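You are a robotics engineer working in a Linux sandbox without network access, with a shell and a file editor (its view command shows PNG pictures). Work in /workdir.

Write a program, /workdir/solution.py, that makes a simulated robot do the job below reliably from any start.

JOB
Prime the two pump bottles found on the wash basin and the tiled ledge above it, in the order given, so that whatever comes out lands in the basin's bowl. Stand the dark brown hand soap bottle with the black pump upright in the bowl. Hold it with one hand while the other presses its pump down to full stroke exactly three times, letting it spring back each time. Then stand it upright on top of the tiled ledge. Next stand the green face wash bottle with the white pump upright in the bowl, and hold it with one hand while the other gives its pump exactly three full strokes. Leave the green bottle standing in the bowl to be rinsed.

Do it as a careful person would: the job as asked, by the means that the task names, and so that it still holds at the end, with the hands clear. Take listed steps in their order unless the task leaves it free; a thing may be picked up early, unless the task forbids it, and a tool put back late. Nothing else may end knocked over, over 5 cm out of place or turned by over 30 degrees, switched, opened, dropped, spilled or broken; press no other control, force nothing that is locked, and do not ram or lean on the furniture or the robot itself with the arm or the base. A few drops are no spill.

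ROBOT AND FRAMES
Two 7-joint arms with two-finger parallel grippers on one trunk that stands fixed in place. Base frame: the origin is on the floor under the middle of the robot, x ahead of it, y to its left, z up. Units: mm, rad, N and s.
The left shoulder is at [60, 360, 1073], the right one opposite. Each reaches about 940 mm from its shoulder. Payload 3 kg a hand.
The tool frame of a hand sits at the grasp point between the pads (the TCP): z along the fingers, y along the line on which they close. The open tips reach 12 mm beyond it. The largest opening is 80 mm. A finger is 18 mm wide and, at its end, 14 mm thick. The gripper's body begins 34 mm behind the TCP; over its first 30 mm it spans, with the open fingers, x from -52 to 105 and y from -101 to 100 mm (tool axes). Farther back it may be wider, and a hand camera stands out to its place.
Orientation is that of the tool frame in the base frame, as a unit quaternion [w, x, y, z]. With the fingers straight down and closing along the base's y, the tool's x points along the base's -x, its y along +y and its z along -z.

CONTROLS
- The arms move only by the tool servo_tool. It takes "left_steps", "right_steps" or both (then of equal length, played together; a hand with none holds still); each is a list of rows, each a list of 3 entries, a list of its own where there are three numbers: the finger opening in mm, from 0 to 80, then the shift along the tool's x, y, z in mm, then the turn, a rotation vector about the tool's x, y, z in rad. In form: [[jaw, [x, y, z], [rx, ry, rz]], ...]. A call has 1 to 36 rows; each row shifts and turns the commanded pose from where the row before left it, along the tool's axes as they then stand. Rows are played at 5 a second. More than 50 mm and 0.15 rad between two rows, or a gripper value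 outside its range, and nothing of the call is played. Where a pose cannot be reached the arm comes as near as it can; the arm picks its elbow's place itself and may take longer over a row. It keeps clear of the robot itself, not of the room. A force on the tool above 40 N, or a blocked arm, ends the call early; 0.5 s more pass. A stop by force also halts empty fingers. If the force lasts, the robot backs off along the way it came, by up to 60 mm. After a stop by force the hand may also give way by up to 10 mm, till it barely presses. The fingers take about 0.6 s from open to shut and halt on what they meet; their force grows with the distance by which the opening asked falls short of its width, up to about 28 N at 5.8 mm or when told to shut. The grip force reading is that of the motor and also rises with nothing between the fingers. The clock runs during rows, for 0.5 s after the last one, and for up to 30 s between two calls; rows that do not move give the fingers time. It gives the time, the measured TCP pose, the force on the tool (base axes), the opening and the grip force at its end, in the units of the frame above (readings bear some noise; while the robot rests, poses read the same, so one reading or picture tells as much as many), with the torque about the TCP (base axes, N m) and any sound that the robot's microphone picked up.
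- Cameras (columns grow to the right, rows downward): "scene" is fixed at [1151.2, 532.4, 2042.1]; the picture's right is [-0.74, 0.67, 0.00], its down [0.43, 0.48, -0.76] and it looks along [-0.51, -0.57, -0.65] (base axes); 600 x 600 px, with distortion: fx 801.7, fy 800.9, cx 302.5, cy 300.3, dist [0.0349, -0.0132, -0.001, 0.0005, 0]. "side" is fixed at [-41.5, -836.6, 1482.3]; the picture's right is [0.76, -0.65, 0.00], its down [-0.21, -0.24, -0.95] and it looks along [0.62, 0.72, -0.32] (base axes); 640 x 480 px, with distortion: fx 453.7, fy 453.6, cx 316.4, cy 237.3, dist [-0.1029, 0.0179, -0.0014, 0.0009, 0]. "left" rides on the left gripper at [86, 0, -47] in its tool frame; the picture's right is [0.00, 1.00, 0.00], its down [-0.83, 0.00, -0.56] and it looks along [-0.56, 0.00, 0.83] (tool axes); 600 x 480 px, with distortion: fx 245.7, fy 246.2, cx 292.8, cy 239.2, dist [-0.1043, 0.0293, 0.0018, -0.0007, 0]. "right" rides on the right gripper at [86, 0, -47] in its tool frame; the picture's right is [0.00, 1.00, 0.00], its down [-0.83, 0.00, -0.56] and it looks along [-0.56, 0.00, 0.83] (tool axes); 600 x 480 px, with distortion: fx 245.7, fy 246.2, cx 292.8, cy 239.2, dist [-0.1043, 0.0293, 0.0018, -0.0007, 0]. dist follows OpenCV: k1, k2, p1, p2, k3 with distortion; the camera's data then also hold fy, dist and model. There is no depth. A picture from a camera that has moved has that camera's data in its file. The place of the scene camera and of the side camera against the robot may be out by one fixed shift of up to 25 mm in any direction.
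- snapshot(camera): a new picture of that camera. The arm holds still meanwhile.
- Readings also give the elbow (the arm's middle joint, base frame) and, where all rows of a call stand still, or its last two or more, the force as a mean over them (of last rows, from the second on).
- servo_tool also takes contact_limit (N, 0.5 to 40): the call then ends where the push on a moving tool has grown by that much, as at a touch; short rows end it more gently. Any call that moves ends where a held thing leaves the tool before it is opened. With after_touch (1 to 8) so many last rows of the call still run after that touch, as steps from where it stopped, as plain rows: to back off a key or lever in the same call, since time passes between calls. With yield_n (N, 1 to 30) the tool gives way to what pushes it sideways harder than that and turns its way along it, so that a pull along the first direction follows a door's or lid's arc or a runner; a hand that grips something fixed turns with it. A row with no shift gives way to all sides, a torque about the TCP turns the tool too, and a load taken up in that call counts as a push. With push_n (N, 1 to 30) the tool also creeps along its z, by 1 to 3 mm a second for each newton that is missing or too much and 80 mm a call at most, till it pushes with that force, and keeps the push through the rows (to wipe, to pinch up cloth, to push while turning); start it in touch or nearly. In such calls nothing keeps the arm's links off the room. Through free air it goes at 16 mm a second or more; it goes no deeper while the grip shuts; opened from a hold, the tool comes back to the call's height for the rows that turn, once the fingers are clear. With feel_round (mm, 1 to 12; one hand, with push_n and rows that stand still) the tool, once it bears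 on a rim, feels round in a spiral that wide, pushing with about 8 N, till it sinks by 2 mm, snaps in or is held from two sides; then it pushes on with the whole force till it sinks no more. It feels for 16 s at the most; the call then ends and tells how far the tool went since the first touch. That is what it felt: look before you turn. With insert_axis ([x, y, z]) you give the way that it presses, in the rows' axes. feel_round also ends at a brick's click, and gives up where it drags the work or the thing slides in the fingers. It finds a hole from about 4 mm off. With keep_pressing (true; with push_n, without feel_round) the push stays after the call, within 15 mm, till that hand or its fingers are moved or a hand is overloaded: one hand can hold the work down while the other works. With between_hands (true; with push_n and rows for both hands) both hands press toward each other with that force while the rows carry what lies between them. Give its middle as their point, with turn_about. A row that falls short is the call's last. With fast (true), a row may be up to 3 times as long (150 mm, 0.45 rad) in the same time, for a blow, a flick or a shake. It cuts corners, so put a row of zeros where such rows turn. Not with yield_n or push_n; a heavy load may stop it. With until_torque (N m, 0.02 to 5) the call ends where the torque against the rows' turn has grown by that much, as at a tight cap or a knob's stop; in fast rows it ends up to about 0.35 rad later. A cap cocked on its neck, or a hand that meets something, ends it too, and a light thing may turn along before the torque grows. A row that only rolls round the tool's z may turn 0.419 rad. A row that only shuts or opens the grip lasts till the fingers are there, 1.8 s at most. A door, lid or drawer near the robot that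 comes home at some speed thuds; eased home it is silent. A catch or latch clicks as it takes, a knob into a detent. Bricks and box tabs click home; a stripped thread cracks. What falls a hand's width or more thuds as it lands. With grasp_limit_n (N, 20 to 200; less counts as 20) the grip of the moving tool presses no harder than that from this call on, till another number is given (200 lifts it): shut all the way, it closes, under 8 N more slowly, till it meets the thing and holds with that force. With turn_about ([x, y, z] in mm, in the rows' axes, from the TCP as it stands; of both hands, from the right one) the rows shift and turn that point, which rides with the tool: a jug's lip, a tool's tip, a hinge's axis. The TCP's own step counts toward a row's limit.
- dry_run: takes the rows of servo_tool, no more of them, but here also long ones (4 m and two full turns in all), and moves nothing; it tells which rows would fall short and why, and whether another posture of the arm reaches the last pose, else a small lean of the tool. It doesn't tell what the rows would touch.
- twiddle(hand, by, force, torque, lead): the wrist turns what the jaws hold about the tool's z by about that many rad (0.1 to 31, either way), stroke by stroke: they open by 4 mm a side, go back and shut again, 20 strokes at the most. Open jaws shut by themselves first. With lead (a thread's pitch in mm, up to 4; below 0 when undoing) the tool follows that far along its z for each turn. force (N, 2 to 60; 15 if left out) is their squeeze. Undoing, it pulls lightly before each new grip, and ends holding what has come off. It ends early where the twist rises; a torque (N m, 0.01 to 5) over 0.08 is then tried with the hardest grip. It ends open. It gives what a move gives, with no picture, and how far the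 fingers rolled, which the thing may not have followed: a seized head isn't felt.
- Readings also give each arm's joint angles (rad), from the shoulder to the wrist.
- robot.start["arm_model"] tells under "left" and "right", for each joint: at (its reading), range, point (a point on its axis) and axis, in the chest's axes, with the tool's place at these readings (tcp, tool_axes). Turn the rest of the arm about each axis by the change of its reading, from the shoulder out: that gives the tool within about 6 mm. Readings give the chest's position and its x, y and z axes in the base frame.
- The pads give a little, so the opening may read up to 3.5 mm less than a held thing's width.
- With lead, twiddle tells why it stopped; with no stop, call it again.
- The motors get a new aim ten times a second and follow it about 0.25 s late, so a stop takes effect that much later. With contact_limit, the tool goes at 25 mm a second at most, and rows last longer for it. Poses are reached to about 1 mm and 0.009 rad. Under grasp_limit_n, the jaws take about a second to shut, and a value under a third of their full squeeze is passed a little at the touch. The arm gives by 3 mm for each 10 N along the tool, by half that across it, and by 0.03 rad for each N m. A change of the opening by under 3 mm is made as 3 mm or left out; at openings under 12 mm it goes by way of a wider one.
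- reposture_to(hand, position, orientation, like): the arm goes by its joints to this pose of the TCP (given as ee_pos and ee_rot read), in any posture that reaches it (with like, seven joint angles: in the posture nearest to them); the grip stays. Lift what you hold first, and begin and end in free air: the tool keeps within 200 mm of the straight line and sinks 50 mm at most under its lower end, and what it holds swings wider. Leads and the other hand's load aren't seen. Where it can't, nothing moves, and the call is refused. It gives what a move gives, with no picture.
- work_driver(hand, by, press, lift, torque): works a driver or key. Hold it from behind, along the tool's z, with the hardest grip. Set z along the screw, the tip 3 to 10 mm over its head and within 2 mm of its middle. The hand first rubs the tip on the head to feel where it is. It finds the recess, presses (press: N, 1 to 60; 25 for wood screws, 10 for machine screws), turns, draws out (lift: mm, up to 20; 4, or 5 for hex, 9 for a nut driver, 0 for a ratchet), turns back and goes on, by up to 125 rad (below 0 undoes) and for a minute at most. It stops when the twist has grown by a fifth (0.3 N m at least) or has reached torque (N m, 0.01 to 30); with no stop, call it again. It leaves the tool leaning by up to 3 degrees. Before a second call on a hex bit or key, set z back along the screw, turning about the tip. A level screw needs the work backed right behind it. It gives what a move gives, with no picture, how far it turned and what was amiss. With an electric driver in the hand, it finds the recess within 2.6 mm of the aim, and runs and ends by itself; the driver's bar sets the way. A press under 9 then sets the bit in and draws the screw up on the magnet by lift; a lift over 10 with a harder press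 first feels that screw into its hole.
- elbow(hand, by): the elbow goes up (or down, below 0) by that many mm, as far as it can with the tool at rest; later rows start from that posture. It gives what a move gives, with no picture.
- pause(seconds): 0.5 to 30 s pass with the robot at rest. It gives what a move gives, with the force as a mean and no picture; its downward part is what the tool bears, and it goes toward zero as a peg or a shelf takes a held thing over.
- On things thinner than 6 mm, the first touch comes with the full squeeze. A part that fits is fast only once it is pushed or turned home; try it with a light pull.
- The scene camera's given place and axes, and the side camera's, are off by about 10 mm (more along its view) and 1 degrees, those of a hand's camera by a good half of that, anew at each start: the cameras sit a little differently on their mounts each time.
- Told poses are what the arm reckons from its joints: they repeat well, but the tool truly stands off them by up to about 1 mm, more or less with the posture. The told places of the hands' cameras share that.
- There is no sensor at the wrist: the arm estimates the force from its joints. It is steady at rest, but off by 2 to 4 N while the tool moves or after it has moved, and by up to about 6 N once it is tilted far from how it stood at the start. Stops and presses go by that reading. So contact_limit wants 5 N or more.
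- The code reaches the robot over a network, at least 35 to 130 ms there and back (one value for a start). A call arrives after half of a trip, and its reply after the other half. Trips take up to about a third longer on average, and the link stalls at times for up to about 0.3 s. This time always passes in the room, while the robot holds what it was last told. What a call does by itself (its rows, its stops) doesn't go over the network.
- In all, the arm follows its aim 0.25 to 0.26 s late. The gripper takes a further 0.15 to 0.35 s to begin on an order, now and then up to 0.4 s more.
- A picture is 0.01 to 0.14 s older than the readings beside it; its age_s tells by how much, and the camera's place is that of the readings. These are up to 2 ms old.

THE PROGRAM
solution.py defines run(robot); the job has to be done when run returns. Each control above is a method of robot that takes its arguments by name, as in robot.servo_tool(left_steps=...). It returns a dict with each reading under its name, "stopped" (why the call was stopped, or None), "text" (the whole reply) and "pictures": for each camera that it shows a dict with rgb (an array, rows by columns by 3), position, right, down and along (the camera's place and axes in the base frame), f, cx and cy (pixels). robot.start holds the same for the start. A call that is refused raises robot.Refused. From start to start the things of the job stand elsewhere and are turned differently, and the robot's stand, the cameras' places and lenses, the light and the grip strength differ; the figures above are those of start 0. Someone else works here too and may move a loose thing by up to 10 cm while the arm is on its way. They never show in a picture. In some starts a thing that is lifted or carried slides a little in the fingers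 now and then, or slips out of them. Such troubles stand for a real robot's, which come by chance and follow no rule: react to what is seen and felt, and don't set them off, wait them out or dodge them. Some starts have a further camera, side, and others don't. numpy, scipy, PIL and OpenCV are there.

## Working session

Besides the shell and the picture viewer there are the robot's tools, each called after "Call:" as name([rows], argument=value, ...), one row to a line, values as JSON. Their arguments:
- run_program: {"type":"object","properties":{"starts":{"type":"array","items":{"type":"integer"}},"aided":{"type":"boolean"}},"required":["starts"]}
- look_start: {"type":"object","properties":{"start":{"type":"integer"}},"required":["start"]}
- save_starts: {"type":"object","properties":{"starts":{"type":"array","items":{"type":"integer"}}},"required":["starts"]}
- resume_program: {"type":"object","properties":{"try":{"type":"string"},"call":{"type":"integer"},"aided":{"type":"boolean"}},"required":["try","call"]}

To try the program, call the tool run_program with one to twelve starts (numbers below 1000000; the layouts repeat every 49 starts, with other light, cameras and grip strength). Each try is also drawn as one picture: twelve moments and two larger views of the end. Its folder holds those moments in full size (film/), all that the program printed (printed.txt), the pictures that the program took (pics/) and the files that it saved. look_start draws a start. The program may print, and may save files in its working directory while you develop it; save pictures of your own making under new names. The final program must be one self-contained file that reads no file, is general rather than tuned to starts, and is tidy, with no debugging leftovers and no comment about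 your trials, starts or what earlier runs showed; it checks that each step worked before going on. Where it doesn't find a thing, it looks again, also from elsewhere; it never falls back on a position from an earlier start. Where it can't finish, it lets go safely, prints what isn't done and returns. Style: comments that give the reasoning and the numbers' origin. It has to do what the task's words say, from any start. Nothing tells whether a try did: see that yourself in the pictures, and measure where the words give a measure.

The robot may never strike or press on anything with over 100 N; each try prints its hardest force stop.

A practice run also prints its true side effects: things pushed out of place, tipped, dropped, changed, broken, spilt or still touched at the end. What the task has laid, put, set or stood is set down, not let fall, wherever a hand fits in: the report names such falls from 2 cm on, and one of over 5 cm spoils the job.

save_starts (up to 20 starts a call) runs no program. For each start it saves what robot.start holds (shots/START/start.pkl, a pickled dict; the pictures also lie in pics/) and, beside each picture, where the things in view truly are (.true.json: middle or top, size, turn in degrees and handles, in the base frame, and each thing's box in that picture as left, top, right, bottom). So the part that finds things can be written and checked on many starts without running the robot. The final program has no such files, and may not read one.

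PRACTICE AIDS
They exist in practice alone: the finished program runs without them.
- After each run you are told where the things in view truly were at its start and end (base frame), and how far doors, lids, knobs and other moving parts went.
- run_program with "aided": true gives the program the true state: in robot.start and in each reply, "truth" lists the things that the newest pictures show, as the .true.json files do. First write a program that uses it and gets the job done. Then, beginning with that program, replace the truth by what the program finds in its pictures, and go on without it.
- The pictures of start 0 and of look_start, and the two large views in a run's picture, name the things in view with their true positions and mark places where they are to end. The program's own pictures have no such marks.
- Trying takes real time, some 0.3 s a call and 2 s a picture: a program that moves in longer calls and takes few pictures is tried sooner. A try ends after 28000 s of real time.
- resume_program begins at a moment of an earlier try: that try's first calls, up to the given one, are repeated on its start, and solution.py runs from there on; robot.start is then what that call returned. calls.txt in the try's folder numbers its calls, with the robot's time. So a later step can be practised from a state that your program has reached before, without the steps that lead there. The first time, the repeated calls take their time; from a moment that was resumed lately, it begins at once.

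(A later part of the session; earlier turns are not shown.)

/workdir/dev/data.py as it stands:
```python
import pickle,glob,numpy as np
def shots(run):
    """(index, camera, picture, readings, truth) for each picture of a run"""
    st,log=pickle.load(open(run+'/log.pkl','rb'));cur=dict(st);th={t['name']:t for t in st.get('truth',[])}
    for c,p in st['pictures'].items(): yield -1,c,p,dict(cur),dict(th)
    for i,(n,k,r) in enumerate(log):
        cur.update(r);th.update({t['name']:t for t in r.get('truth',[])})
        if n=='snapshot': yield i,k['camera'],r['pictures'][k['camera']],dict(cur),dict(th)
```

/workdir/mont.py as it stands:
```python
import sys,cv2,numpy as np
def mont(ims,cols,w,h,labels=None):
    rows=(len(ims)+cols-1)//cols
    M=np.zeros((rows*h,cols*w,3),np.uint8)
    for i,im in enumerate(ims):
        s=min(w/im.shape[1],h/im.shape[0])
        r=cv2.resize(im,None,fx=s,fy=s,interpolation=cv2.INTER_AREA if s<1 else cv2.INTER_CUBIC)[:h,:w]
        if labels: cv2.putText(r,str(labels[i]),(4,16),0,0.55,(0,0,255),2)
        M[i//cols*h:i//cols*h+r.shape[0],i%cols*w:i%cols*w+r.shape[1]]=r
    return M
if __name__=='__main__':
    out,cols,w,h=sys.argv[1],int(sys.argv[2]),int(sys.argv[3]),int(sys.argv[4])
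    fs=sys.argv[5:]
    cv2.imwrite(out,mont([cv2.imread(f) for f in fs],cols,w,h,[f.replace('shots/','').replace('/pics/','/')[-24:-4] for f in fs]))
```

Call:
run_program(starts=[200,201,202])

```text
start 200: the program ran to its end; ended at 626 s after 371 calls; force stops 0; side effects: hand soap tipped; hand soap was dropped, not set down; picture: runs/014_start200/film.png
truly, at the start (base frame, mm): hand soap bottle middle [606.0, 64.0, 949.0], turned -43.0 degrees; wash basin bowl top [360.0, 255.0, 766.0], turned 180.0 degrees; hand soap pump middle [600.0, 65.0, 1041.0], slid to -0.0 (shut 0.0, open 11.0); tiled ledge top [750.0, -100.0, 1195.0], turned 180.0 degrees; face wash bottle middle [723.0, 93.0, 1261.0], turned 53.0 degrees; face wash pump middle [727.0, 89.0, 1349.0], slid to -0.0 (shut 0.0, open 11.0)
truly, at the end (base frame, mm): hand soap bottle middle [395.0, 327.0, 792.0], turned -25.0 degrees; wash basin bowl top [360.0, 255.0, 766.0], turned 180.0 degrees; hand soap pump middle [428.0, 413.0, 795.0], slid to -0.0 (shut 0.0, open 11.0); tiled ledge top [750.0, -100.0, 1195.0], turned 180.0 degrees; face wash bottle middle [723.0, 93.0, 1261.0], turned 53.0 degrees; face wash pump middle [727.0, 89.0, 1349.0], slid to -0.0 (shut 0.0, open 11.0)
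truly, parts that move: hand soap pump slides from 0 (shut) to 11 (open) mm: -0 at the start, -0 to 11 on the way, -0 at the end; face wash pump slides from 0 (shut) to 11 (open) mm: -0 at the start, -0 to -0 on the way, -0 at the end; basin tap lever turns from 0 (shut) to 24 (open) degrees: -0 at the start, -0 to -0 on the way, -0 at the end; basin tap collar turns from -45 (shut) to 45 (open) degrees: 0 at the start, 0 to 0 on the way, 0 at the end; full flush key slides from 0 (shut) to 5 (open) mm: -0 at the start, -0 to -0 on the way, -0 at the end
s it seemed to
-- move hand soap left m110 (12,38,900 b-100 t30 top) (344,42,1328 b-60 t30 top) 344.6
  stage left off 0.02 merit 55
Setback: the hand soap bottle doesn't stand as it seemed to
-- move hand soap left m121 (21,-4,900 b90 t20 top) (344,197,1328 b70 t20 top) 366.0
  stage left off 0.01 merit 60
Setback: the hand soap bottle doesn't stand as it seemed to
-- move hand soap left m121 (20,-5,900 b85 t20 top) (344,137,1328 b70 t20 top) 384.4
  stage left off 0.01 merit 60
Setback: the hand soap bottle doesn't stand as it seemed to
-- move hand soap left m121 (21,-5,900 b85 t20 top) (344,217,1328 b70 t20 top) 407.8
  stage left off 0.02 merit 60
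Setback: the hand soap bottle doesn't stand as it seemed to
-- move hand soap left m121 (22,-4,900 b85 t20 top) (344,137,1328 b70 t20 top) 429.8
  stage left off 0.02 merit 60
Setback: the hand soap bottle doesn't stand as it seemed to
-- move hand soap left m121 (20,7,900 b85 t20 top) (343,178,1328 b50 t20 top) 451.4
  stage left off 0.01 merit 60
Setback: the hand soap bottle doesn't stand as it seemed to
-- move hand soap left m117 (11,32,900 b80 t20 top) (344,117,1328 b70 t20 top) 475.6
  stage left off 0.02 merit 58
Setback: the hand soap bottle doesn't stand as it seemed to
-- move hand soap left m116 (11,35,900 b80 t20 top) (344,117,1328 b70 t20 top) 498.3
  stage left off 0.02 merit 58
Setback: the hand soap bottle doesn't stand as it seemed to
-- move hand soap left m121 (20,-4,900 b90 t20 top) (344,117,1328 b70 t20 top) 515.9
  stage left off 0.04 merit 60
Setback: the hand soap bottle doesn't stand as it seemed to
-- move hand soap left m121 (20,-4,900 b85 t20 top) (344,117,1328 b70 t20 top) 534.8
  stage left off 0.04 merit 60
Setback: the hand soap bottle doesn't stand as it seemed to
-- move hand soap left m122 (22,8,900 b85 t20 top) (344,197,1328 b70 t20 top) 556.6
  stage left off 0.01 merit 60
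Setback: the hand soap bottle doesn't stand as it seemed to
-- move hand soap left m121 (20,-4,900 b90 t20 top) (344,197,1328 b70 t20 top) 577.9
  stage left off 0.03 merit 60
Setback: the hand soap bottle doesn't stand as it seemed to
-- move hand soap left m120 (21,9,900 b85 t20 top) (344,197,1328 b70 t20 top) 599.4
  stage left off 0.01 merit 59
Setback: the hand soap bottle doesn't stand as it seemed to
Giving up: there were too many setbacks.
Not done: stand the hand soap on the ledge.
Not done: prime the face wash in the bowl.
Not done: leave the face wash standing in the bowl.
calls 371 cpu 154

start 201: the program ran to its end; ended at 438 s after 213 calls; force stops 0; side effects: none; picture: runs/014_start201/film.png
truly, at the start (base frame, mm): hand soap bottle middle [427.0, -380.0, 949.0], turned -83.0 degrees; wash basin bowl top [400.0, -110.0, 766.0], turned 135.0 degrees; hand soap pump middle [423.0, -375.0, 1041.0], slid to -0.0 (shut 0.0, open 11.0); tiled ledge top [424.0, -636.0, 1195.0], turned 135.0 degrees; face wash bottle middle [470.0, -503.0, 1261.0], turned 16.0 degrees; face wash pump middle [471.0, -509.0, 1349.0], slid to -0.0 (shut 0.0, open 11.0)
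truly, at the end (base frame, mm): hand soap bottle middle [642.0, -377.0, 1264.0], turned -4.0 degrees; wash basin bowl top [400.0, -110.0, 766.0], turned 135.0 degrees; hand soap pump middle [637.0, -380.0, 1356.0], slid to -0.0 (shut 0.0, open 11.0); tiled ledge top [424.0, -636.0, 1195.0], turned 135.0 degrees; face wash bottle middle [344.0, -128.0, 833.0], turned -54.0 degrees; face wash pump middle [340.0, -131.0, 921.0], slid to -0.0 (shut 0.0, open 11.0); nose spray cap middle [518.0, -608.0, 1277.0], turned -170.0 degrees; nose spray bottle middle [518.0, -608.0, 1229.0], turned -170.0 degrees; hay fever tablet box middle [463.0, -699.0, 1283.0], turned -141.0 degrees; cotton pad box middle [449.0, -694.0, 1229.0], turned 133.0 degrees
truly, parts that move: hand soap pump slides from 0 (shut) to 11 (open) mm: -0 at the start, -0 to 11 on the way, -0 at the end; face wash pump slides from 0 (shut) to 11 (open) mm: -0 at the start, -0 to 11 on the way, -0 at the end; basin tap lever turns from 0 (shut) to 24 (open) degrees: -0 at the start, -0 to -0 on the way, -0 at the end; basin tap collar turns from -45 (shut) to 45 (open) degrees: 0 at the start, 0 to 0 on the way, 0 at the end
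  room [('sc', 50, 0), ('ri', 81, 16), ('le', 37, 16), ('si', 21, 0)]
  room [('sc', 53, 0), ('ri', 81, 12), ('le', 37, 16), ('si', 22, 0), ('le', 45, 12), ('ri', 67, 15), ('sc', 53, 0), ('si', 32, 0)]
  SPARE
-- move hand soap right m61 (207,-172,1012 b-30 t-0 top) (212,-189,1012 b-25 t-0 top) 21.7
  stage right off 0.02 merit 50
  grip right 58.0 27.8 43.9 [2.0, 4.0, 0.1] [ 0.8 -1.6  0. ]
  lifted 27.8
  down stopped in row 19 (r 0.2 27.8
-- move hand soap right m49 (211,-186,1013 b-65 t20 top) (7,-80,900 b-5 t20 top) 94.3
  stage right off 0.03 merit 30
  grip right 58.0 27.6 44.0 [1.5, 1.6, -0.4] [ 0.5 -1.2  0. ]
  lifted 27.6
  down stopped in row 19 (r -0.9 27.6
-- prime left m141 (10,-78,899 b-85 t10 und) (10,-81,936 b-65 t90 und) 156.6
  stage left off 0.03 merit 54
  grip left 58 27.6 43.7 [-2.9, -1.2, 0.7] [ 0.9 -2.4  0. ]
  stage right off 0.01 merit 54
    push 18.4 -0.7     push 25.4 -0.9 
    push 20.3 -1.0     push 28.1 -1.0 
    push 19.3 -0.9     push 26.1 -0.9 
-- move hand soap right m122 (11,-79,900 b-55 t20 top) (358,-18,1328 b-40 t20 top) 237.8
  stage right off 0.02 merit 60
  grip right 58.0 28.1 44.0 [2.3, 2.5, 0.9] [-0.1  0.4  0. ]
  lifted 28.1
  down stopped in row 19 (r 0.1 28.1
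-- move face wash right m119 (323,-229,1321 b-5 t30 top) (-31,-52,892 b-75 t30 top) 292.1
  stage right off 0.01 merit 60
  grip right 58.0 28.1 44.0 [0.9, 3.7, 1.7] [ 1.2 -1.9  0. ]
  lifted 28.1
  down stopped in row 19 (r 1.1 28.1
-- prime left m140 (-30,-49,892 b-105 t10 und) (-30,-52,928 b55 t90 top) 354.9
  stage left off 0.01 merit 51
  grip left 58 28.3 44.0 [-3.6, 0.1, 3.5] [ 1.1 -2.2  0. ]
  stage right off 0.01 merit 54
    push 17.8 0.2     push 22.8 0.0 
    push 19.8 0.0     push 27.5 -0.1 
    push 17.7 -0.2     push 24.3 -0.2 
calls 213 cpu 105

start 202: the program ran to its end; ended at 393 s after 190 calls; force stops 0; side effects: none; picture: runs/014_start202/film.png
truly, at the start (base frame, mm): hand soap bottle middle [621.0, -72.0, 949.0], turned -111.0 degrees; wash basin bowl top [410.0, 155.0, 766.0], turned 180.0 degrees; hand soap pump middle [620.0, -66.0, 1041.0], slid to -0.0 (shut 0.0, open 11.0); tiled ledge top [800.0, -200.0, 1195.0], turned 180.0 degrees; face wash bottle middle [829.0, 143.0, 1261.0], turned -77.0 degrees; face wash pump middle [824.0, 141.0, 1349.0], slid to -0.0 (shut 0.0, open 11.0)
truly, at the end (base frame, mm): hand soap bottle middle [755.0, 376.0, 1264.0], turned -110.0 degrees; wash basin bowl top [410.0, 155.0, 766.0], turned 180.0 degrees; hand soap pump middle [755.0, 382.0, 1356.0], slid to -0.0 (shut 0.0, open 11.0); tiled ledge top [800.0, -200.0, 1195.0], turned 180.0 degrees; face wash bottle middle [374.0, 152.0, 833.0], turned 14.0 degrees; face wash pump middle [375.0, 147.0, 921.0], slid to -0.0 (shut 0.0, open 11.0)
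truly, parts that move: hand soap pump slides from 0 (shut) to 11 (open) mm: -0 at the start, -0 to 11 on the way, -0 at the end; face wash pump slides from 0 (shut) to 11 (open) mm: -0 at the start, -0 to 11 on the way, -0 at the end; dental wall cabinet right door turns from 0 (shut) to 100 (open) degrees: 0 at the start, 0 to 0 on the way, 0 at the end; basin tap lever turns from 0 (shut) to 24 (open) degrees: -0 at the start, -0 to -0 on the way, -0 at the end; basin tap collar turns from -45 (shut) to 45 (open) degrees: 0 at the start, 0 to 0 on the way, 0 at the end; full flush key slides from 0 (shut) to 5 (open) mm: -0 at the start, -0 to -0 on the way, -0 at the end; electric toothbrush power button slides from 0 (shut) to 3 (open) mm: -0 at the start, -0 to -0 on the way, -0 at the end
  room [('sc', 41, 0), ('ri', 70, 16), ('le', 75, 16), ('si', 50, 0)]
  room [('sc', 42, 0), ('ri', 70, 9), ('le', 77, 16), ('si', 52, 0), ('le', 55, 12), ('ri', 58, 16), ('sc', 40, 0), ('si', 53, 0)]
-- move hand soap left m119 (207,-229,1013 b50 t20 top) (-31,52,900 b70 t20 top) 22.1
  stage left off 0.01 merit 60
  grip left 58.0 28.5 34.1 [2.8, -2.2, 0.0] [ 0.6 -1.5  0. ]
  lifted 28.5
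  down stopped in row 19 (l 0.3 28.5
-- prime right m143 (-31,51,899 b110 t10 und) (-32,54,936 b-60 t90 top) 94.3
  stage right off 0.04 merit 53
  grip right 58 28.1 33.4 [-2.7, 3.0, -3.3] [-1.1  1.   0. ]
  stage left off 0.03 merit 55
    push 16.3 -1.4     push 22.9 -1.5 
    push 17.6 -1.6     push 23.2 -1.6 
    push 19.2 -1.6     push 25.0 -1.6 
-- move hand soap left m120 (-32,51,900 b90 t20 top) (344,217,1328 b70 t20 top) 183.6
  stage left off 0.02 merit 60
  grip left 58.0 27.4 34.1 [0.0, 1.6, -0.1] [ 1.3 -0.1  0. ]
  lifted 27.4
  down stopped in row 18 (l 3.1 27.4
-- move face wash left m88 (414,-9,1277 b10 t30 top) (-39,-5,848 b100 t30 top) 238.4
  stage left off 0.04 merit 57
  grip left 80.0 63.5 33.6 [2.9, -5.7, 1.1] [-1.3 -7.1  0. ]
  lifted 63.5
  down stopped in row 19 (l 0.5 63.5
-- prime left m136 (-37,1,892 b-120 t20 und) (-39,-2,929 b70 t55 und) 308.6
  stage left off 0.01 merit 56
  grip left 58 28.5 34.8 [0.9, 0.0, -5.7] [0.4 1.3 0. ]
  stage right off 0.05 merit 60
    push 16.7 1.2     push 20.7 0.9 
    push 18.3 1.5     push 22.9 0.8     push 27.5 0.8 
    push 17.8 1.4     push 22.5 0.8     push 29.1 0.8 
calls 190 cpu 82
```

```bash
cd /workdir && head -60 runs/014_start200/printed.txt; head -c 6000 runs/014_start200/calls.txt | cut -c1-220
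```

```text
  room [('sc', 66, 0), ('ri', 67, 16), ('le', 70, 16), ('si', 29, 0)]
  room [('sc', 65, 0), ('ri', 69, 11), ('le', 70, 12), ('si', 33, 0), ('le', 60, 16), ('ri', 49, 15), ('sc', 64, 0), ('si', 48, 0)]
  SPARE
-- move hand soap left m123 (244,-195,1012 b35 t-0 top) (212,-231,1012 b10 t-0 top) 23.3
  stage left off 0.01 merit 60
  grip left 58.0 27.7 34.0 [-2.5, -0.1, -0.5] [-2.8  1.5  0. ]
  lifted 27.7
  down stopped in row 18 (l 0.4 27.3
-- move hand soap left m114 (213,-233,1013 b40 t20 top) (-28,-57,900 b130 t20 top) 91.6
  stage left off 0.02 merit 60
  grip left 58.0 27.7 33.7 [-4.3, -3.2, 1.1] [-0.2  0.5  0. ]
  lifted 27.7
  down stopped in row 16 (l 7.5 27.3
  down stopped in row 2 (le 7.5 27.3
-- prime left m143 (-31,-53,899 b-110 t10 und) (-32,-56,936 b-130 t90 und) 153.2
  stage left off 0.03 merit 48
  grip left 58 28.5 33.8 [-1.3, 0.7, -0.2] [0.8 2.1 0. ]
  stage right off 0.01 merit 60
    push 14.6 0.0     push 18.2 -1.5     push 22.5 -1.5 
    push 13.5 -0.2     push 15.7 -1.7     push 20.6 -1.7 
    push 13.8 0.1     push 15.4 -1.2     push 19.5 -1.5 
-- move hand soap left m119 (-30,-57,900 b140 t30 top) (344,218,1328 b70 t30 top) 233.5
  stage left off 0.01 merit 60
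  grip left 58.0 28.5 34.1 [-0.2, 2.0, -1.1] [0.7 1.1 0. ]
  lifted 27.7
  down stopped in row 11 (l 19.5 26.9
  down stopped in row 3 (le 19.5 26.9
Setback: the hand soap bottle doesn't stand where it was put
-- move hand soap left m121 (21,-4,900 b90 t20 top) (344,177,1328 b70 t20 top) 285.9
  stage left off 0.05 merit 60
Setback: the hand soap bottle doesn't stand as it seemed to
-- move hand soap left m120 (20,-4,900 b85 t20 top) (344,117,1328 b70 t20 top) 303.4
  stage left off 0.02 merit 60
Setback: the hand soap bottle doesn't stand as it seemed to
-- move hand soap left m122 (20,6,900 b85 t20 top) (344,117,1328 b70 t20 top) 323.0
  stage left off 0.03 merit 60
Setback: the hand soap bottle doesn't stand as it seemed to
-- move hand soap left m110 (12,38,900 b-100 t30 top) (344,42,1328 b-60 t30 top) 344.6
  stage left off 0.02 merit 55
Setback: the hand soap bottle doesn't stand as it seemed to
-- move hand soap left m121 (21,-4,900 b90 t20 top) (344,197,1328 b70 t20 top) 366.0
  stage left off 0.01 merit 60
Setback: the hand soap bottle doesn't stand as it seemed to
-- move hand soap left m121 (20,-5,900 b85 t20 top) (344,137,1328 b70 t20 top) 384.4
  stage left off 0.01 merit 60
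Setback: the hand soap bottle doesn't stand as it seemed to
-- move hand soap left m121 (21,-5,900 b85 t20 top) (344,217,1328 b70 t20 top) 407.8
  stage left off 0.02 merit 60
Setback: the hand soap bottle doesn't stand as it seemed to
-- move hand soap left m121 (22,-4,900 b85 t20 top) (344,137,1328 b70 t20 top) 429.8
  stage left off 0.02 merit 60
Setback: the hand soap bottle doesn't stand as it seemed to
-- move hand soap left m121 (20,7,900 b85 t20 top) (343,178,1328 b50 t20 top) 451.4
  stage left off 0.01 merit 60
Setback: the hand soap bottle doesn't stand as it seemed to
-- move hand soap left m117 (11,32,900 b80 t20 top) (344,117,1328 b70 t20 top) 475.6
  stage left off 0.02 merit 58
Setback: the hand soap bottle doesn't stand as it seemed to
-- move hand soap left m116 (11,35,900 b80 t20 top) (344,117,1328 b70 t20 top) 498.3
  stage left off 0.02 merit 58
1 8.5 s servo_tool
2 10.2 s servo_tool
3 13.1 s servo_tool
4 18.0 s servo_tool
5 20.0 s servo_tool
6 23.3 s servo_tool
7 23.4 s snapshot
8 23.4 s snapshot
9 23.5 s snapshot
10 23.5 s snapshot
11 29.9 s snapshot
12 29.9 s snapshot
13 30.0 s snapshot
14 30.1 s snapshot
15 50.5 s servo_tool
16 52.8 s servo_tool
17 56.5 s servo_tool
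18 56.6 s snapshot
19 56.6 s snapshot
20 56.7 s snapshot
21 58.9 s servo_tool
22 58.9 s snapshot
23 60.2 s servo_tool
24 60.3 s snapshot
25 61.8 s servo_tool
26 63.9 s servo_tool
27 65.6 s servo_tool
28 68.4 s servo_tool
29 69.9 s servo_tool
30 73.3 s servo_tool
31 77.5 s servo_tool
32 79.6 s servo_tool
33 81.7 s servo_tool
34 81.8 s snapshot
35 83.6 s servo_tool
36 86.9 s servo_tool
37 89.1 s servo_tool
38 91.6 s servo_tool
39 91.7 s snapshot
40 91.8 s snapshot
41 91.8 s snapshot
42 91.9 s snapshot
43 111.9 s servo_tool
44 113.9 s servo_tool
45 116.8 s servo_tool
46 116.8 s snapshot
47 116.9 s snapshot
48 117.0 s snapshot
49 119.4 s servo_tool
50 119.4 s snapshot
51 120.7 s servo_tool
52 120.7 s snapshot
53 122.2 s servo_tool
54 124.5 s servo_tool
55 126.1 s servo_tool
56 129.0 s servo_tool
57 132.6 s servo_tool
58 134.9 s servo_tool
59 138.7 s servo_tool
60 139.8 s servo_tool
61 141.9 s servo_tool
62 142.8 s servo_tool
63 145.0 s servo_tool
64 145.0 s snapshot
65 146.9 s servo_tool
66 149.1 s servo_tool
67 150.8 s servo_tool
68 153.2 s servo_tool
69 153.2 s snapshot
70 153.3 s snapshot
71 153.3 s snapshot
72 153.4 s snapshot
73 159.6 s servo_tool
74 162.3 s servo_tool
75 164.9 s servo_tool
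76 164.9 s snapshot
77 165.0 s snapshot
78 165.1 s snapshot
79 167.2 s servo_tool
80 167.2 s snapshot
81 168.6 s servo_tool
82 168.6 s snapshot
83 170.1 s servo_tool
84 172.4 s servo_tool
85 175.2 s servo_tool
86 177.5 s servo_tool
87 179.7 s servo_tool
88 180.8 s servo_tool
89 182.6 s servo_tool
90 184.9 s servo_tool
91 185.9 s servo_tool
92 186.8 s servo_tool
93 187.8 s servo_tool
94 189.9 s servo_tool
95 191.4 s pause
96 193.6 s servo_tool
97 194.5 s servo_tool
98 195.5 s servo_tool
99 196.4 s servo_tool
100 198.6 s servo_tool
101 200.1 s pause
102 202.2 s servo_tool
103 203.2 s servo_tool
104 204.1 s servo_tool
105 205.1 s servo_tool
106 207.2 s servo_tool
107 208.8 s pause
108 210.5 s servo_tool
109 214.0 s servo_tool
110 216.5 s servo_tool
111 218.7 s servo_tool
112 220.8 s servo_tool
113 223.6 s servo_tool
114 228.2 s servo_tool
115 230.6 s servo_tool
116 233.5 s servo_tool
117 233.6 s snapshot
118 233.6 s snapshot
119 233.7 s snapshot
120 233.8 s snapshot
121 240.5 s servo_tool
122 242.3 s servo_tool
123 244.2 s servo_tool
124 244.2 s snapshot
125 244.3 s snapshot
126 244.4 s snapshot
127 246.8 s servo_tool
128 246.8 s snapshot
129 248.1 s servo_tool
130 248.1 s snapshot
131 249.6 s servo_tool
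132 251.8 s servo_tool
133 253.6 s servo_tool
134 261.0 s servo_tool
135 264.5 s servo_tool
136 265.2 s servo_tool
137 268.0 s servo_tool
138 269.2 s servo_tool
139 271.4 s servo_tool
140 272.4 s servo_tool
141 274.4 s servo_tool
142 274.4 s snapshot
143 276.4 s servo_tool
144 280.8 s servo_tool
145 282.7 s servo_tool
146 285.9 s servo_tool
147 285.9 s snapshot
148 286.1 s snapshot
149 286.1 s snapshot
150 286.2 s snapshot
151 293.2 s servo_tool
152 295.0 s servo_tool
153 296.6 s servo_tool
154 296.6 s snapshot
155 296.7 s snapshot
156 299.9 s servo_tool
157 301.6 s servo_tool
158 303.4 s servo_tool
159 303.4 s snapshot
160 303.5 s snapshot
161 303.6 s snapshot
162 303.6 s snapshot
163 309.3 s servo_tool
164 311.1 s servo_tool
165 312.8 s servo_tool
166 312.9 s snapshot
167 313.0 s snapshot
168 314.7 s servo_tool
169 314.7 s snapshot
170 316.4 s servo_tool
171 319.3 s servo_tool
172 321.2 s servo_tool
173 323.0 s servo_tool
174 323.0 s snapshot
175 323.1 s snapshot
176 323.2 s snapshot
177 323.2 s snapshot
178 329.8 s servo_tool
179 331.8 s servo_tool
180 333.7 s servo_tool
181 333.7 s snapshot
182 333.8 s snapshot
183 335.9 s servo_tool
184 336.0 s snapshot
185 338.1 s servo_tool
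186 341.1 s servo_tool
187 342.8 s servo_tool
188 344.6 s servo_tool
189 344.6 s snapshot
190 344.7 s snapshot
191 344.7 s snapshot
192 344.8 s snapshot
193 350.4 s servo_tool
194 352.4 s servo_tool
195 354.6 s servo_tool
196 354.6 s snapshot
197 356.5 s servo_tool
198 356.5 s snapshot
199 358.6 s servo_tool
200 361.9 s servo_tool
201 363.7 s servo_tool
202 366.0 s servo_tool
203 366.0 s snapshot
204 366.1 s snapshot
205 366.2 s snapshot
206 366.2 s snapshot
207 374.1 s servo_tool
208 375.7 s servo_tool
209 377.2 s servo_tool
210 377.3 s snapshot
211 377.4 s snapshot
212 380.7 s servo_tool
213 382.7 s servo_tool
214 384.4 s servo_tool
215 384.4 s snapshot
216 384.5 s snapshot
217 384.6 s snapshot
218 384.6 s snapshot
219 391.3 s servo_tool
220 393.8 s servo_tool
221 396.4 s servo_tool
222 396.4 s snapshot
223 396.5 s snapshot
224 398.8 s servo_tool
225 398.9 s snapshot
226 401.1 s servo_tool
227 403.9 s servo_tool
228 406.1 s servo_tool
229 407.8 s servo_tool
230 407.9 s snapshot
231 407.9 s snapshot
232 408.0 s snapshot
233 408.0 s snapshot
234 414.3 s servo_tool
235 416.5 s servo_tool
236 418.2 s servo_tool
237 418.3 s snapshot
238 418.4 s snapshot
239 420.4 s servo_tool
240 420.5 s snapshot
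241 422.4 s servo_tool
242 425.4 s servo_tool
243 427.1 s servo_tool
244 429.8 s servo_tool
245 429.8 s snapshot
246 429.9 s snapshot
247 430.0 s snapshot
248 430.0 s snapshot
249 436.5 s servo_tool
250 439.0 s servo_tool
251 441.2 s servo_tool
252 441.2 s snapshot
253 441.3 s snapshot
254 443.2 s servo_tool
255 443.2 s snapshot
256 445.3 s servo_tool
257 447.3 s servo_tool
258 449.3 s servo_tool
259 451.4 s servo_tool
260 451.5 s snapshot
261 451.6 s snapshot
262 451.6 s snapshot
263 451.7 s snapshot
264 457.7 s servo_tool
265 459.5 s servo_tool
266 462.3 s servo_tool
267 462.3 s snapshot
268 462.4 s snapshot
269 464.5 s servo_tool
270 464.5 s snapshot
271 466.6 s servo_tool
272 471.2 s servo_tool
273 473.1 s servo_tool
274 475.6 s servo_tool
275 475.7 s snapshot
276 475.7 s snapshot
277 475.8 s snapshot
278 475
```

View /workdir/runs/014_start200/film.png

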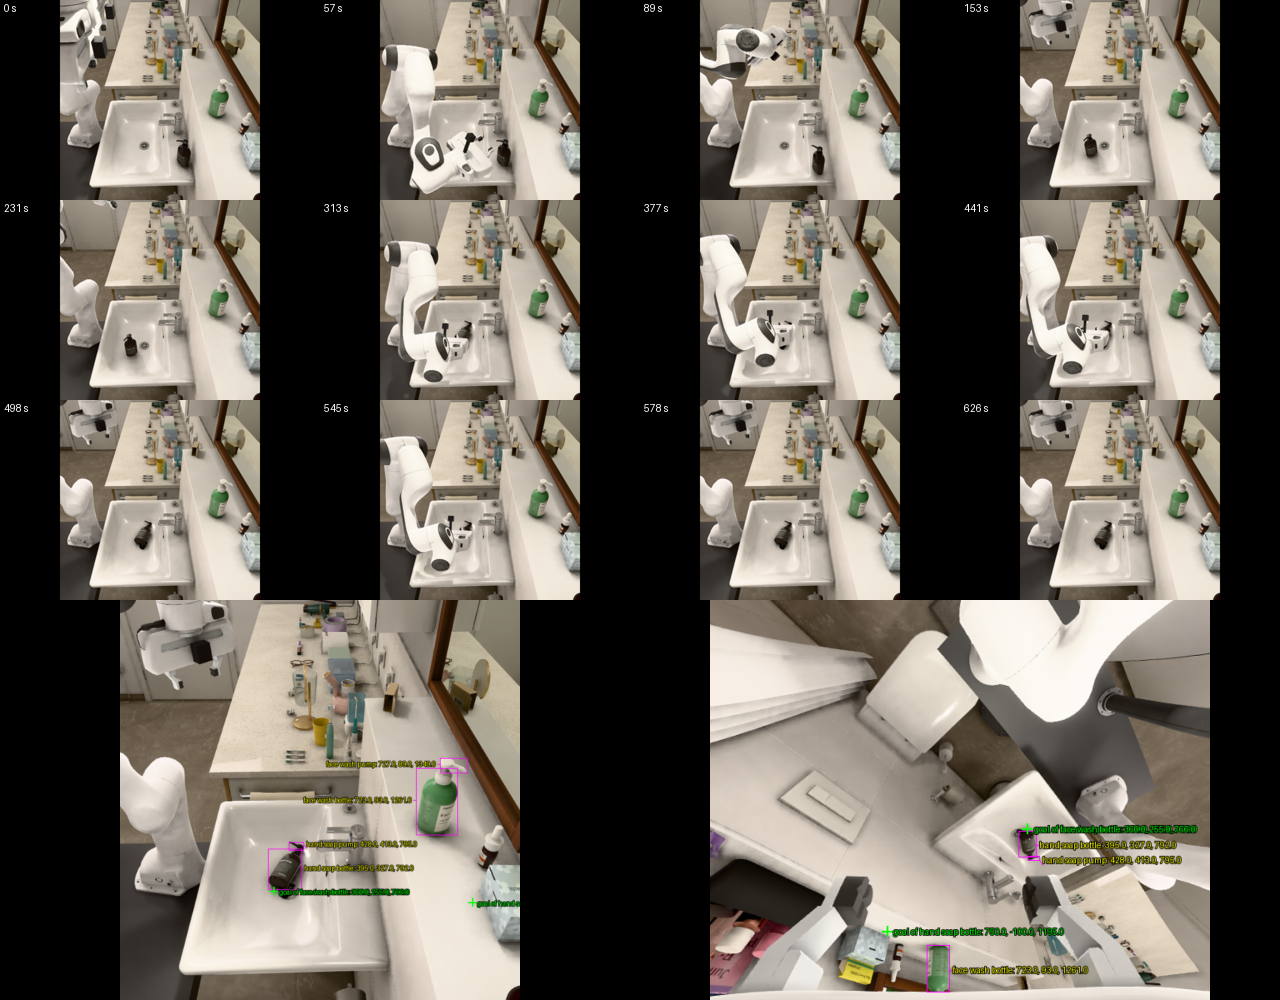

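```bash
cd /workdir && cat dev/log.py dev/showrun.py; ls runs/014_start200/pics | sed -n 1,200p | grep png | tr '\n' ' '; ls runs/014_start200/film; python3 dev/log.py runs/014_start200 128 146
```

```text
import pickle,sys,numpy as np
np.set_printoptions(precision=2,suppress=True,linewidth=200)
st,log=pickle.load(open(sys.argv[1]+'/log.pkl','rb'))
a,b=(int(sys.argv[2]),int(sys.argv[3])) if len(sys.argv)>3 else (0,len(log))
for i,(n,k,r) in list(enumerate(log,1))[a-1 if a else 0:b]:
    if n=='snapshot': print(i,n,k['camera'],r.get('t'));continue
    h=k.get('hand') or ('left' if 'left_steps' in k else 'right')
    print(i,n[:5],h[0],r['t'],len(k.get(h+'_steps',[])),r[h+'_ee_pos'],'F',r[h+'_wrist_force'],'o',r[h+'_opening'],(np.array(k['like']),np.array(r[h+'_joint angles'])) if 'like' in k and len(sys.argv)>4 else '',r['stopped'] or '')
import sys,cv2;sys.path[:0]=['/workdir','/workdir/dev']
from data import shots
from mont import mont
S=list(shots(sys.argv[1]));a,b=int(sys.argv[2]),int(sys.argv[3]);print(len(S))
S=S[a:b];cols=int(sys.argv[4]) if len(sys.argv)>4 else 4;w=1600//cols
cv2.imwrite('view/a.png',mont([p['rgb'][...,::-1].copy() for i,c,p,st,th in S],cols,w,w*4//5,['%d %s'%(i,c) for i,c,*_ in S]))
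000_left.png 000_right.png 000_scene.png 000_side.png 010_left.png 011_right.png 012_scene.png 013_side.png 014_left.png 016_right.png 017_scene.png 018_side.png 024_left.png 025_scene.png 026_side.png 028_left.png 030_left.png 043_left.png 050_left.png 051_right.png 052_scene.png 053_side.png 058_left.png 059_scene.png 060_side.png 062_left.png 064_left.png 079_left.png 085_left.png 086_right.png 087_scene.png 088_side.png 093_left.png 094_scene.png 095_side.png 097_left.png 099_left.png 140_left.png 141_right.png 142_scene.png 143_side.png 147_left.png 148_scene.png 149_side.png 151_left.png 153_left.png 166_left.png 172_left.png 173_right.png 174_scene.png 175_side.png 179_left.png 180_scene.png 184_left.png 185_right.png 186_scene.png 187_side.png 191_left.png 192_scene.png 194_left.png 199_left.png 200_right.png 201_scene.png 202_side.png 206_left.png 207_scene.png 209_left.png 214_left.png 215_right.png 216_scene.png 217_side.png 221_left.png 223_left.png 229_left.png 230_right.png 231_scene.png 232_side.png 236_left.png 237_scene.png 241_left.png 242_right.png 243_scene.png 244_side.png 248_left.png 249_scene.png 251_left.png 256_left.png 257_right.png 258_scene.png 259_side.png 263_left.png 264_scene.png 266_left.png 271_left.png 272_right.png 273_scene.png 274_side.png 278_left.png 279_scene.png 281_left.png 00_0s.png
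01_57s.png
02_89s.png
03_153s.png
04_231s.png
05_313s.png
06_377s.png
07_441s.png
08_498s.png
09_545s.png
10_578s.png
11_626s.png
128 snapshot left None
129 servo l 248.1 3 [349.9, 181.4, 914.8] F [-0.7, 0.7, -1.6] o 58.1  
130 snapshot left None
131 servo l 249.6 4 [330.7, 198.8, 899.7] F [-1.2, 2.2, -1.3] o 58.1  
132 servo l 251.8 6 [330.8, 198.9, 899.8] F [-0.2, 2.0, -1.1] o 28.5  
133 servo l 253.6 6 [331.0, 198.7, 940.5] F [-1.5, 4.0, -5.4] o 27.7  
134 servo l 261.0 34 [470.0, 449.2, 1390.0] F [-2.1, 2.2, -3.9] o 27.7  
135 servo l 264.5 15 [703.1, 471.6, 1372.7] F [-1.1, 0.2, -3.3] o 26.9  
136 servo l 265.2 1 [703.3, 474.1, 1368.1] F [-2.5, 0.3, -2.7] o 26.9  
137 servo l 268.0 20 [703.8, 473.6, 1348.0] F [-2.1, 2.0, 0.3] o 26.9  stopped in row 11 (left hand): the force on the tool changed by as much as was asked; the commanded pose now lies on the row's line, as far along as the tool got
138 servo l 269.2 12 [703.5, 473.1, 1348.0] F [-2.8, -0.7, 0.7] o 26.9  stopped in row 3 (left hand): the force on the tool changed by as much as was asked; the commanded pose now lies on the row's line, as far along as the tool got
139 servo l 271.4 6 [703.8, 473.4, 1347.6] F [-2.8, 0.6, -2.2] o 58.1  
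140 servo l 272.4 5 [703.1, 473.4, 1347.4] F [-2.8, 0.9, 0.5] o 58.1  stopped in row 3 (left hand): the force on the tool changed by as much as was asked; the commanded pose now lies on the row's line, as far along as the tool got
141 servo l 274.4 7 [678.2, 405.0, 1370.5] F [-2.7, 2.1, -2.7] o 58.1  
142 snapshot left None
143 servo l 276.4 6 [623.7, 390.9, 1467.7] F [-2.4, 1.0, -3.5] o 58.1  
144 servo l 280.8 16 [502.0, 390.8, 1349.6] F [-1.2, 1.1, -0.7] o 80.0  
145 servo l 282.7 7 [377.1, 342.9, 1337.2] F [-0.9, 3.0, -1.3] o 80.0  
146 servo l 285.9 13 [230.9, 359.5, 1403.8] F [-0.9, 1.2, -0.4] o 80.0  
```

```bash
cd /workdir && cat > dev/calls.py <<'E'
"""python3 dev/calls.py run call call ... -> view/a.png of the snapshots made by those calls"""
import sys,cv2,pickle;sys.path[:0]=['/workdir','/workdir/dev']
from mont import mont
st,log=pickle.load(open(sys.argv[1]+'/log.pkl','rb'))
ids=[int(a) for a in sys.argv[2:]];ims=[];names=[]
for i in ids:
    for c,p in log[i-1][2].get('pictures',{}).items(): ims.append(p['rgb'][...,::-1].copy());names.append('%d %s'%(i,c))
cols=min(3,len(ims));w=1500//3
cv2.imwrite('view/a.png',mont(ims,cols,w,w*4//5,names))
E
python3 dev/calls.py runs/014_start200 124 128 130 142 147 149; python3 - <<'E'
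import pickle
st,log=pickle.load(open('/workdir/runs/014_start200/log.pkl','rb'))
for i in range(133,143): print(i+1,log[i][2]['text'][:900].replace('\n',' | '));print()
E
```

```text
134 t: 261.0 | left_ee_pos: [470.0, 449.2, 1390.0] | left_ee_rot: [-0.437, 0.414, 0.762, 0.238] | left_wrist_force: [-2.1, 2.2, -3.9] | left_wrist_torque: [0.21, 0.19, 0.09] | left_opening: 27.7 | left_grasp_force: 34.4 | left_joint angles: [-0.604, -0.068, 0.775, 1.504, -0.922, 2.267, -1.248] | left_elbow: [123.0, 333.8, 1391.8] | right_ee_pos: [231.6, -360.6, 1405.0] | right_ee_rot: [-0.002, -0.394, 0.919, -0.001] | right_wrist_force: [-0.9, 0.3, 0.0] | right_wrist_torque: [-0.04, -0.08, 0.0] | right_opening: 80.0 | right_grasp_force: 0.0 | right_joint angles: [0.066, -0.894, -0.019, 1.892, -0.023, 2.145, -0.768] | right_elbow: [-134.0, -374.0, 1335.1] | left joints allow a turn about the tool's z of: [2.269, -3.316] | chest position: [0.2, -0.0, 1073.2] | chest axes: [[1.0, 0.0, 0.0], [0.0, 1.0, 0.0], [0.0, 0.0, 1.0]]

135 t: 264.5 | left_ee_pos: [703.1, 471.6, 1372.7] | left_ee_rot: [-0.285, 0.71, 0.496, 0.411] | left_wrist_force: [-1.1, 0.2, -3.3] | left_wrist_torque: [0.02, 0.17, 0.19] | left_opening: 26.9 | left_grasp_force: 34.3 | left_joint angles: [-0.679, 0.152, 0.838, 1.447, -1.147, 1.407, -1.689] | left_elbow: [178.0, 376.7, 1376.9] | right_ee_pos: [231.5, -360.7, 1405.0] | right_ee_rot: [-0.002, -0.394, 0.919, -0.001] | right_wrist_force: [-0.9, 0.3, 0.1] | right_wrist_torque: [0.0, -0.11, 0.13] | right_opening: 80.0 | right_grasp_force: 0.1 | right_joint angles: [0.066, -0.894, -0.019, 1.892, -0.023, 2.145, -0.768] | right_elbow: [-134.0, -375.1, 1335.1] | left joints allow a turn about the tool's z of: [1.92, -3.665] | chest position: [0.1, -0.1, 1073.2] | chest axes: [[1.0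, 0.0, 0.0], [0.0, 1.0, 0.0001], [0.0, -0.0001, 1.0]]

136 t: 265.2 | left_ee_pos: [703.3, 474.1, 1368.1] | left_ee_rot: [-0.289, 0.709, 0.499, 0.407] | left_wrist_force: [-2.5, 0.3, -2.7] | left_wrist_torque: [-0.07, 0.08, 0.17] | left_opening: 26.9 | left_grasp_force: 33.8 | left_joint angles: [-0.675, 0.157, 0.833, 1.452, -1.152, 1.412, -1.682] | left_elbow: [178.8, 378.0, 1376.2] | right_ee_pos: [231.5, -360.6, 1405.0] | right_ee_rot: [-0.002, -0.394, 0.919, -0.001] | right_wrist_force: [-1.4, 0.7, 0.5] | right_wrist_torque: [-0.13, -0.18, 0.07] | right_opening: 80.0 | right_grasp_force: 0.1 | right_joint angles: [0.066, -0.894, -0.019, 1.892, -0.023, 2.145, -0.768] | right_elbow: [-134.0, -375.1, 1335.1] | left joints allow a turn about the tool's z of: [1.92, -3.665] | chest position: [-0.0, -0.0, 1073.2] | chest axes: [[1.0, 0.0, 0.0001], [0.0, 1.0, 0.0], [-0.0001, 0.0, 1.0]]

137 t: 268.0 | left_ee_pos: [703.8, 473.6, 1348.0] | left_ee_rot: [-0.29, 0.708, 0.498, 0.409] | left_wrist_force: [-2.1, 2.0, 0.3] | left_wrist_torque: [-0.07, 0.17, -0.08] | left_opening: 26.9 | left_grasp_force: 34.1 | left_joint angles: [-0.682, 0.14, 0.82, 1.513, -1.147, 1.375, -1.644] | left_elbow: [175.1, 376.0, 1378.0] | right_ee_pos: [231.6, -360.7, 1405.0] | right_ee_rot: [-0.002, -0.394, 0.919, -0.001] | right_wrist_force: [-1.1, 0.6, 0.6] | right_wrist_torque: [-0.01, -0.13, 0.05] | right_opening: 80.0 | right_grasp_force: 0.1 | right_joint angles: [0.066, -0.894, -0.019, 1.892, -0.023, 2.145, -0.768] | right_elbow: [-134.0, -375.1, 1335.1] | left joints allow a turn about the tool's z of: [1.92, -3.665] | chest position: [0.1, -0.0, 1073.2] | chest axes: [[1.0, 0.0, -0.0001], [0.0, 1.0, 0.0], [0.0001, 0.0, 1.0]] | stopped in row 11 (left hand): the force on the tool changed by as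 much as was asked; the commanded pose 

138 t: 269.2 | left_ee_pos: [703.5, 473.1, 1348.0] | left_ee_rot: [-0.289, 0.708, 0.498, 0.409] | left_wrist_force: [-2.8, -0.7, 0.7] | left_wrist_torque: [-0.07, 0.12, -0.03] | left_opening: 26.9 | left_grasp_force: 34.3 | left_joint angles: [-0.681, 0.138, 0.819, 1.515, -1.147, 1.375, -1.644] | left_elbow: [175.1, 376.0, 1378.0] | right_ee_pos: [231.6, -360.8, 1405.0] | right_ee_rot: [-0.002, -0.394, 0.919, -0.001] | right_wrist_force: [-1.2, 0.8, 0.6] | right_wrist_torque: [-0.06, -0.17, 0.06] | right_opening: 80.0 | right_grasp_force: 0.0 | right_joint angles: [0.066, -0.894, -0.019, 1.892, -0.023, 2.145, -0.768] | right_elbow: [-134.0, -375.1, 1335.1] | left joints allow a turn about the tool's z of: [1.92, -3.665] | chest position: [0.1, -0.1, 1073.2] | chest axes: [[1.0, 0.0, 0.0], [0.0, 1.0, 0.0001], [0.0, -0.0001, 1.0]] | stopped in row 3 (left hand): the force on the tool changed by as much as was asked; the commanded po

139 t: 271.4 | left_ee_pos: [703.8, 473.4, 1347.6] | left_ee_rot: [-0.289, 0.708, 0.498, 0.409] | left_wrist_force: [-2.8, 0.6, -2.2] | left_mean force: [-2.75, 0.52, -1.71] | left_wrist_torque: [0.01, 0.03, 0.01] | left_opening: 58.1 | left_grasp_force: 0.2 | left_joint angles: [-0.679, 0.14, 0.819, 1.513, -1.147, 1.375, -1.644] | left_elbow: [175.1, 376.0, 1378.0] | right_ee_pos: [231.6, -360.6, 1405.0] | right_ee_rot: [-0.002, -0.394, 0.919, -0.001] | right_wrist_force: [-1.2, 0.9, 0.6] | right_mean force: [-1.16, 0.78, 0.61] | right_wrist_torque: [-0.08, -0.17, 0.07] | right_opening: 80.0 | right_grasp_force: 0.1 | right_joint angles: [0.066, -0.894, -0.019, 1.892, -0.023, 2.145, -0.768] | right_elbow: [-134.0, -375.1, 1335.1] | left joints allow a turn about the tool's z of: [1.92, -3.665] | chest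 position: [0.1, -0.0, 1073.2] | chest axes: [[1.0, 0.0, 0.0], [0.0, 1.0, 0.0], [0.0, 0.0, 1.0]]

140 t: 272.4 | left_ee_pos: [703.1, 473.4, 1347.4] | left_ee_rot: [-0.29, 0.708, 0.498, 0.408] | left_wrist_force: [-2.8, 0.9, 0.5] | left_wrist_torque: [-0.08, 0.06, -0.05] | left_opening: 58.1 | left_grasp_force: 0.4 | left_joint angles: [-0.677, 0.136, 0.815, 1.517, -1.147, 1.374, -1.644] | left_elbow: [175.1, 375.0, 1378.0] | right_ee_pos: [231.6, -360.7, 1405.0] | right_ee_rot: [-0.002, -0.394, 0.919, -0.001] | right_wrist_force: [-1.2, 1.0, 0.7] | right_wrist_torque: [-0.14, -0.19, 0.05] | right_opening: 80.0 | right_grasp_force: 0.2 | right_joint angles: [0.066, -0.894, -0.019, 1.892, -0.023, 2.145, -0.768] | right_elbow: [-134.0, -375.1, 1335.1] | left joints allow a turn about the tool's z of: [1.92, -3.665] | chest position: [0.1, -0.0, 1073.2] | chest axes: [[1.0, 0.0, 0.0], [0.0, 1.0, 0.0], [0.0, 0.0, 1.0]] | stopped in row 3 (left hand): the force on the tool changed by as much as was asked; the commanded pose now lie

141 t: 274.4 | left_ee_pos: [678.2, 405.0, 1370.5] | left_ee_rot: [-0.283, 0.711, 0.497, 0.409] | left_wrist_force: [-2.7, 2.1, -2.7] | left_wrist_torque: [-0.02, -0.03, 0.11] | left_opening: 58.1 | left_grasp_force: 0.1 | left_joint angles: [-0.604, 0.077, 0.852, 1.511, -1.096, 1.48, -1.63] | left_elbow: [160.1, 353.0, 1384.0] | right_ee_pos: [231.6, -360.4, 1405.1] | right_ee_rot: [-0.002, -0.394, 0.919, -0.001] | right_wrist_force: [-1.7, 0.8, 0.5] | right_wrist_torque: [-0.13, -0.2, 0.03] | right_opening: 80.0 | right_grasp_force: 0.0 | right_joint angles: [0.066, -0.894, -0.019, 1.892, -0.023, 2.145, -0.768] | right_elbow: [-134.0, -375.1, 1335.1] | left joints allow a turn about the tool's z of: [1.92, -3.665] | chest position: [0.1, 0.2, 1073.2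] | chest axes: [[1.0, 0.0, 0.0], [0.0, 1.0, -0.0002], [0.0, 0.0002, 1.0]]

142 taken

143 t: 276.4 | left_ee_pos: [623.7, 390.9, 1467.7] | left_ee_rot: [-0.286, 0.711, 0.494, 0.411] | left_wrist_force: [-2.4, 1.0, -3.5] | left_wrist_torque: [0.01, 0.08, -0.04] | left_opening: 58.1 | left_grasp_force: 0.0 | left_joint angles: [-0.585, -0.03, 0.834, 1.375, -1.018, 1.592, -1.806] | left_elbow: [131.9, 334.0, 1390.9] | right_ee_pos: [231.8, -360.6, 1405.0] | right_ee_rot: [-0.002, -0.394, 0.919, -0.001] | right_wrist_force: [-1.0, 0.5, 0.4] | right_wrist_torque: [0.08, -0.17, 0.08] | right_opening: 80.0 | right_grasp_force: 0.1 | right_joint angles: [0.066, -0.894, -0.019, 1.892, -0.023, 2.145, -0.768] | right_elbow: [-134.0, -375.1, 1335.1] | left joints allow a turn about the tool's z of: [1.745, -3.84] | chest position: [0.3, 0.1, 1073.2] | chest axes: [[1.0, 0.0, -0.0002], [0.0, 1.0, -0.0001], [0.0002, 0.0001, 1.0]]
```

View /workdir/view/a.png

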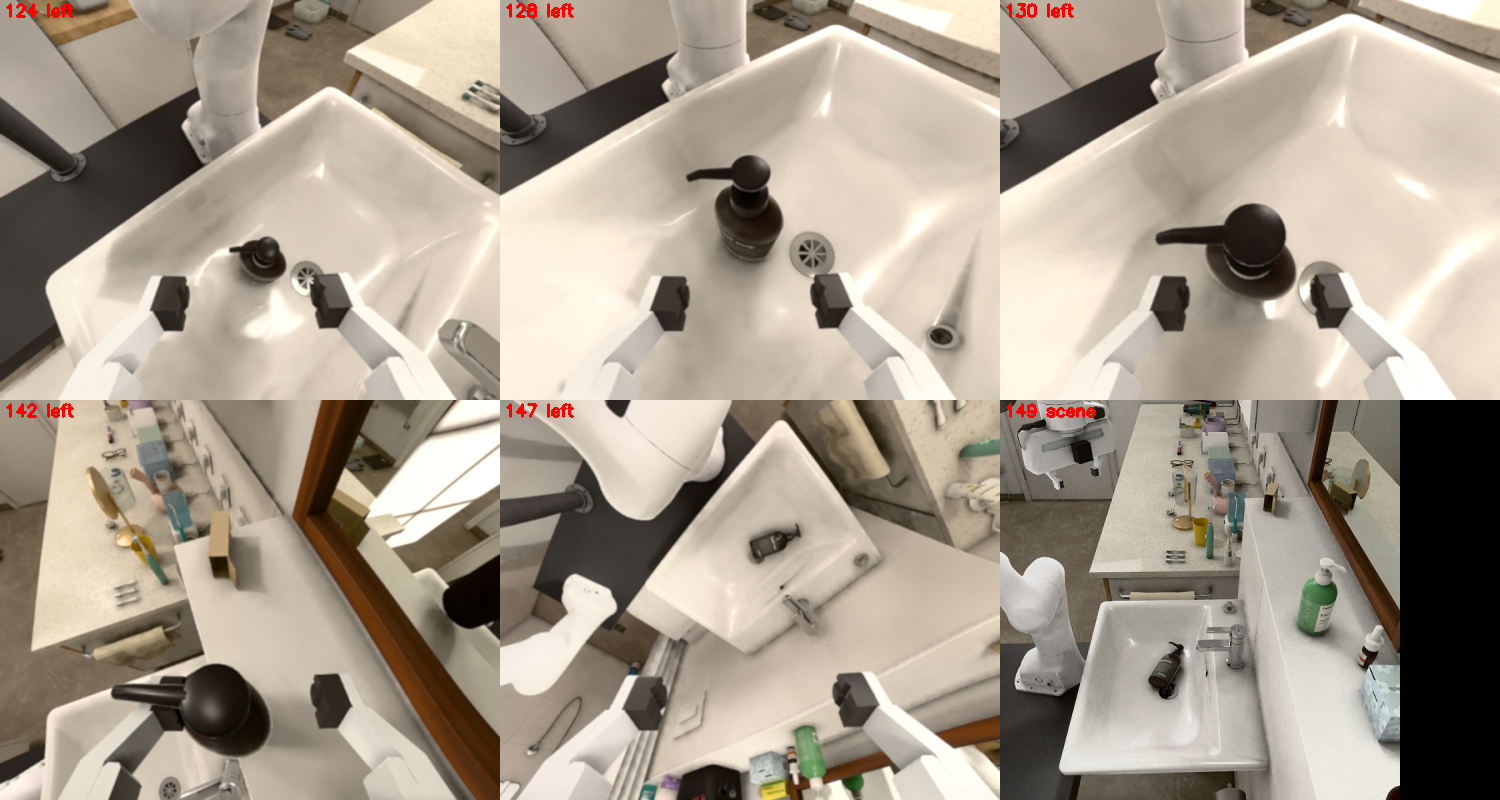

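```bash
cd /workdir && python3 - <<'E'
import pickle,cv2,numpy as np
st,log=pickle.load(open('/workdir/runs/014_start200/log.pkl','rb'))
def crop(i,x0,y0,x1,y1):
    p=list(log[i-1][2]['pictures'].values())[0]['rgb'][y0:y1,x0:x1,::-1]
    p=(255*(p/255.)**0.55).astype('u1')
    return cv2.resize(p,None,fx=4,fy=4,interpolation=cv2.INTER_CUBIC)
cv2.imwrite('view/a.png',np.vstack([crop(142,100,290,440,450),crop(130,100,230,440,400)]))
E
```

```text
(no output)
```

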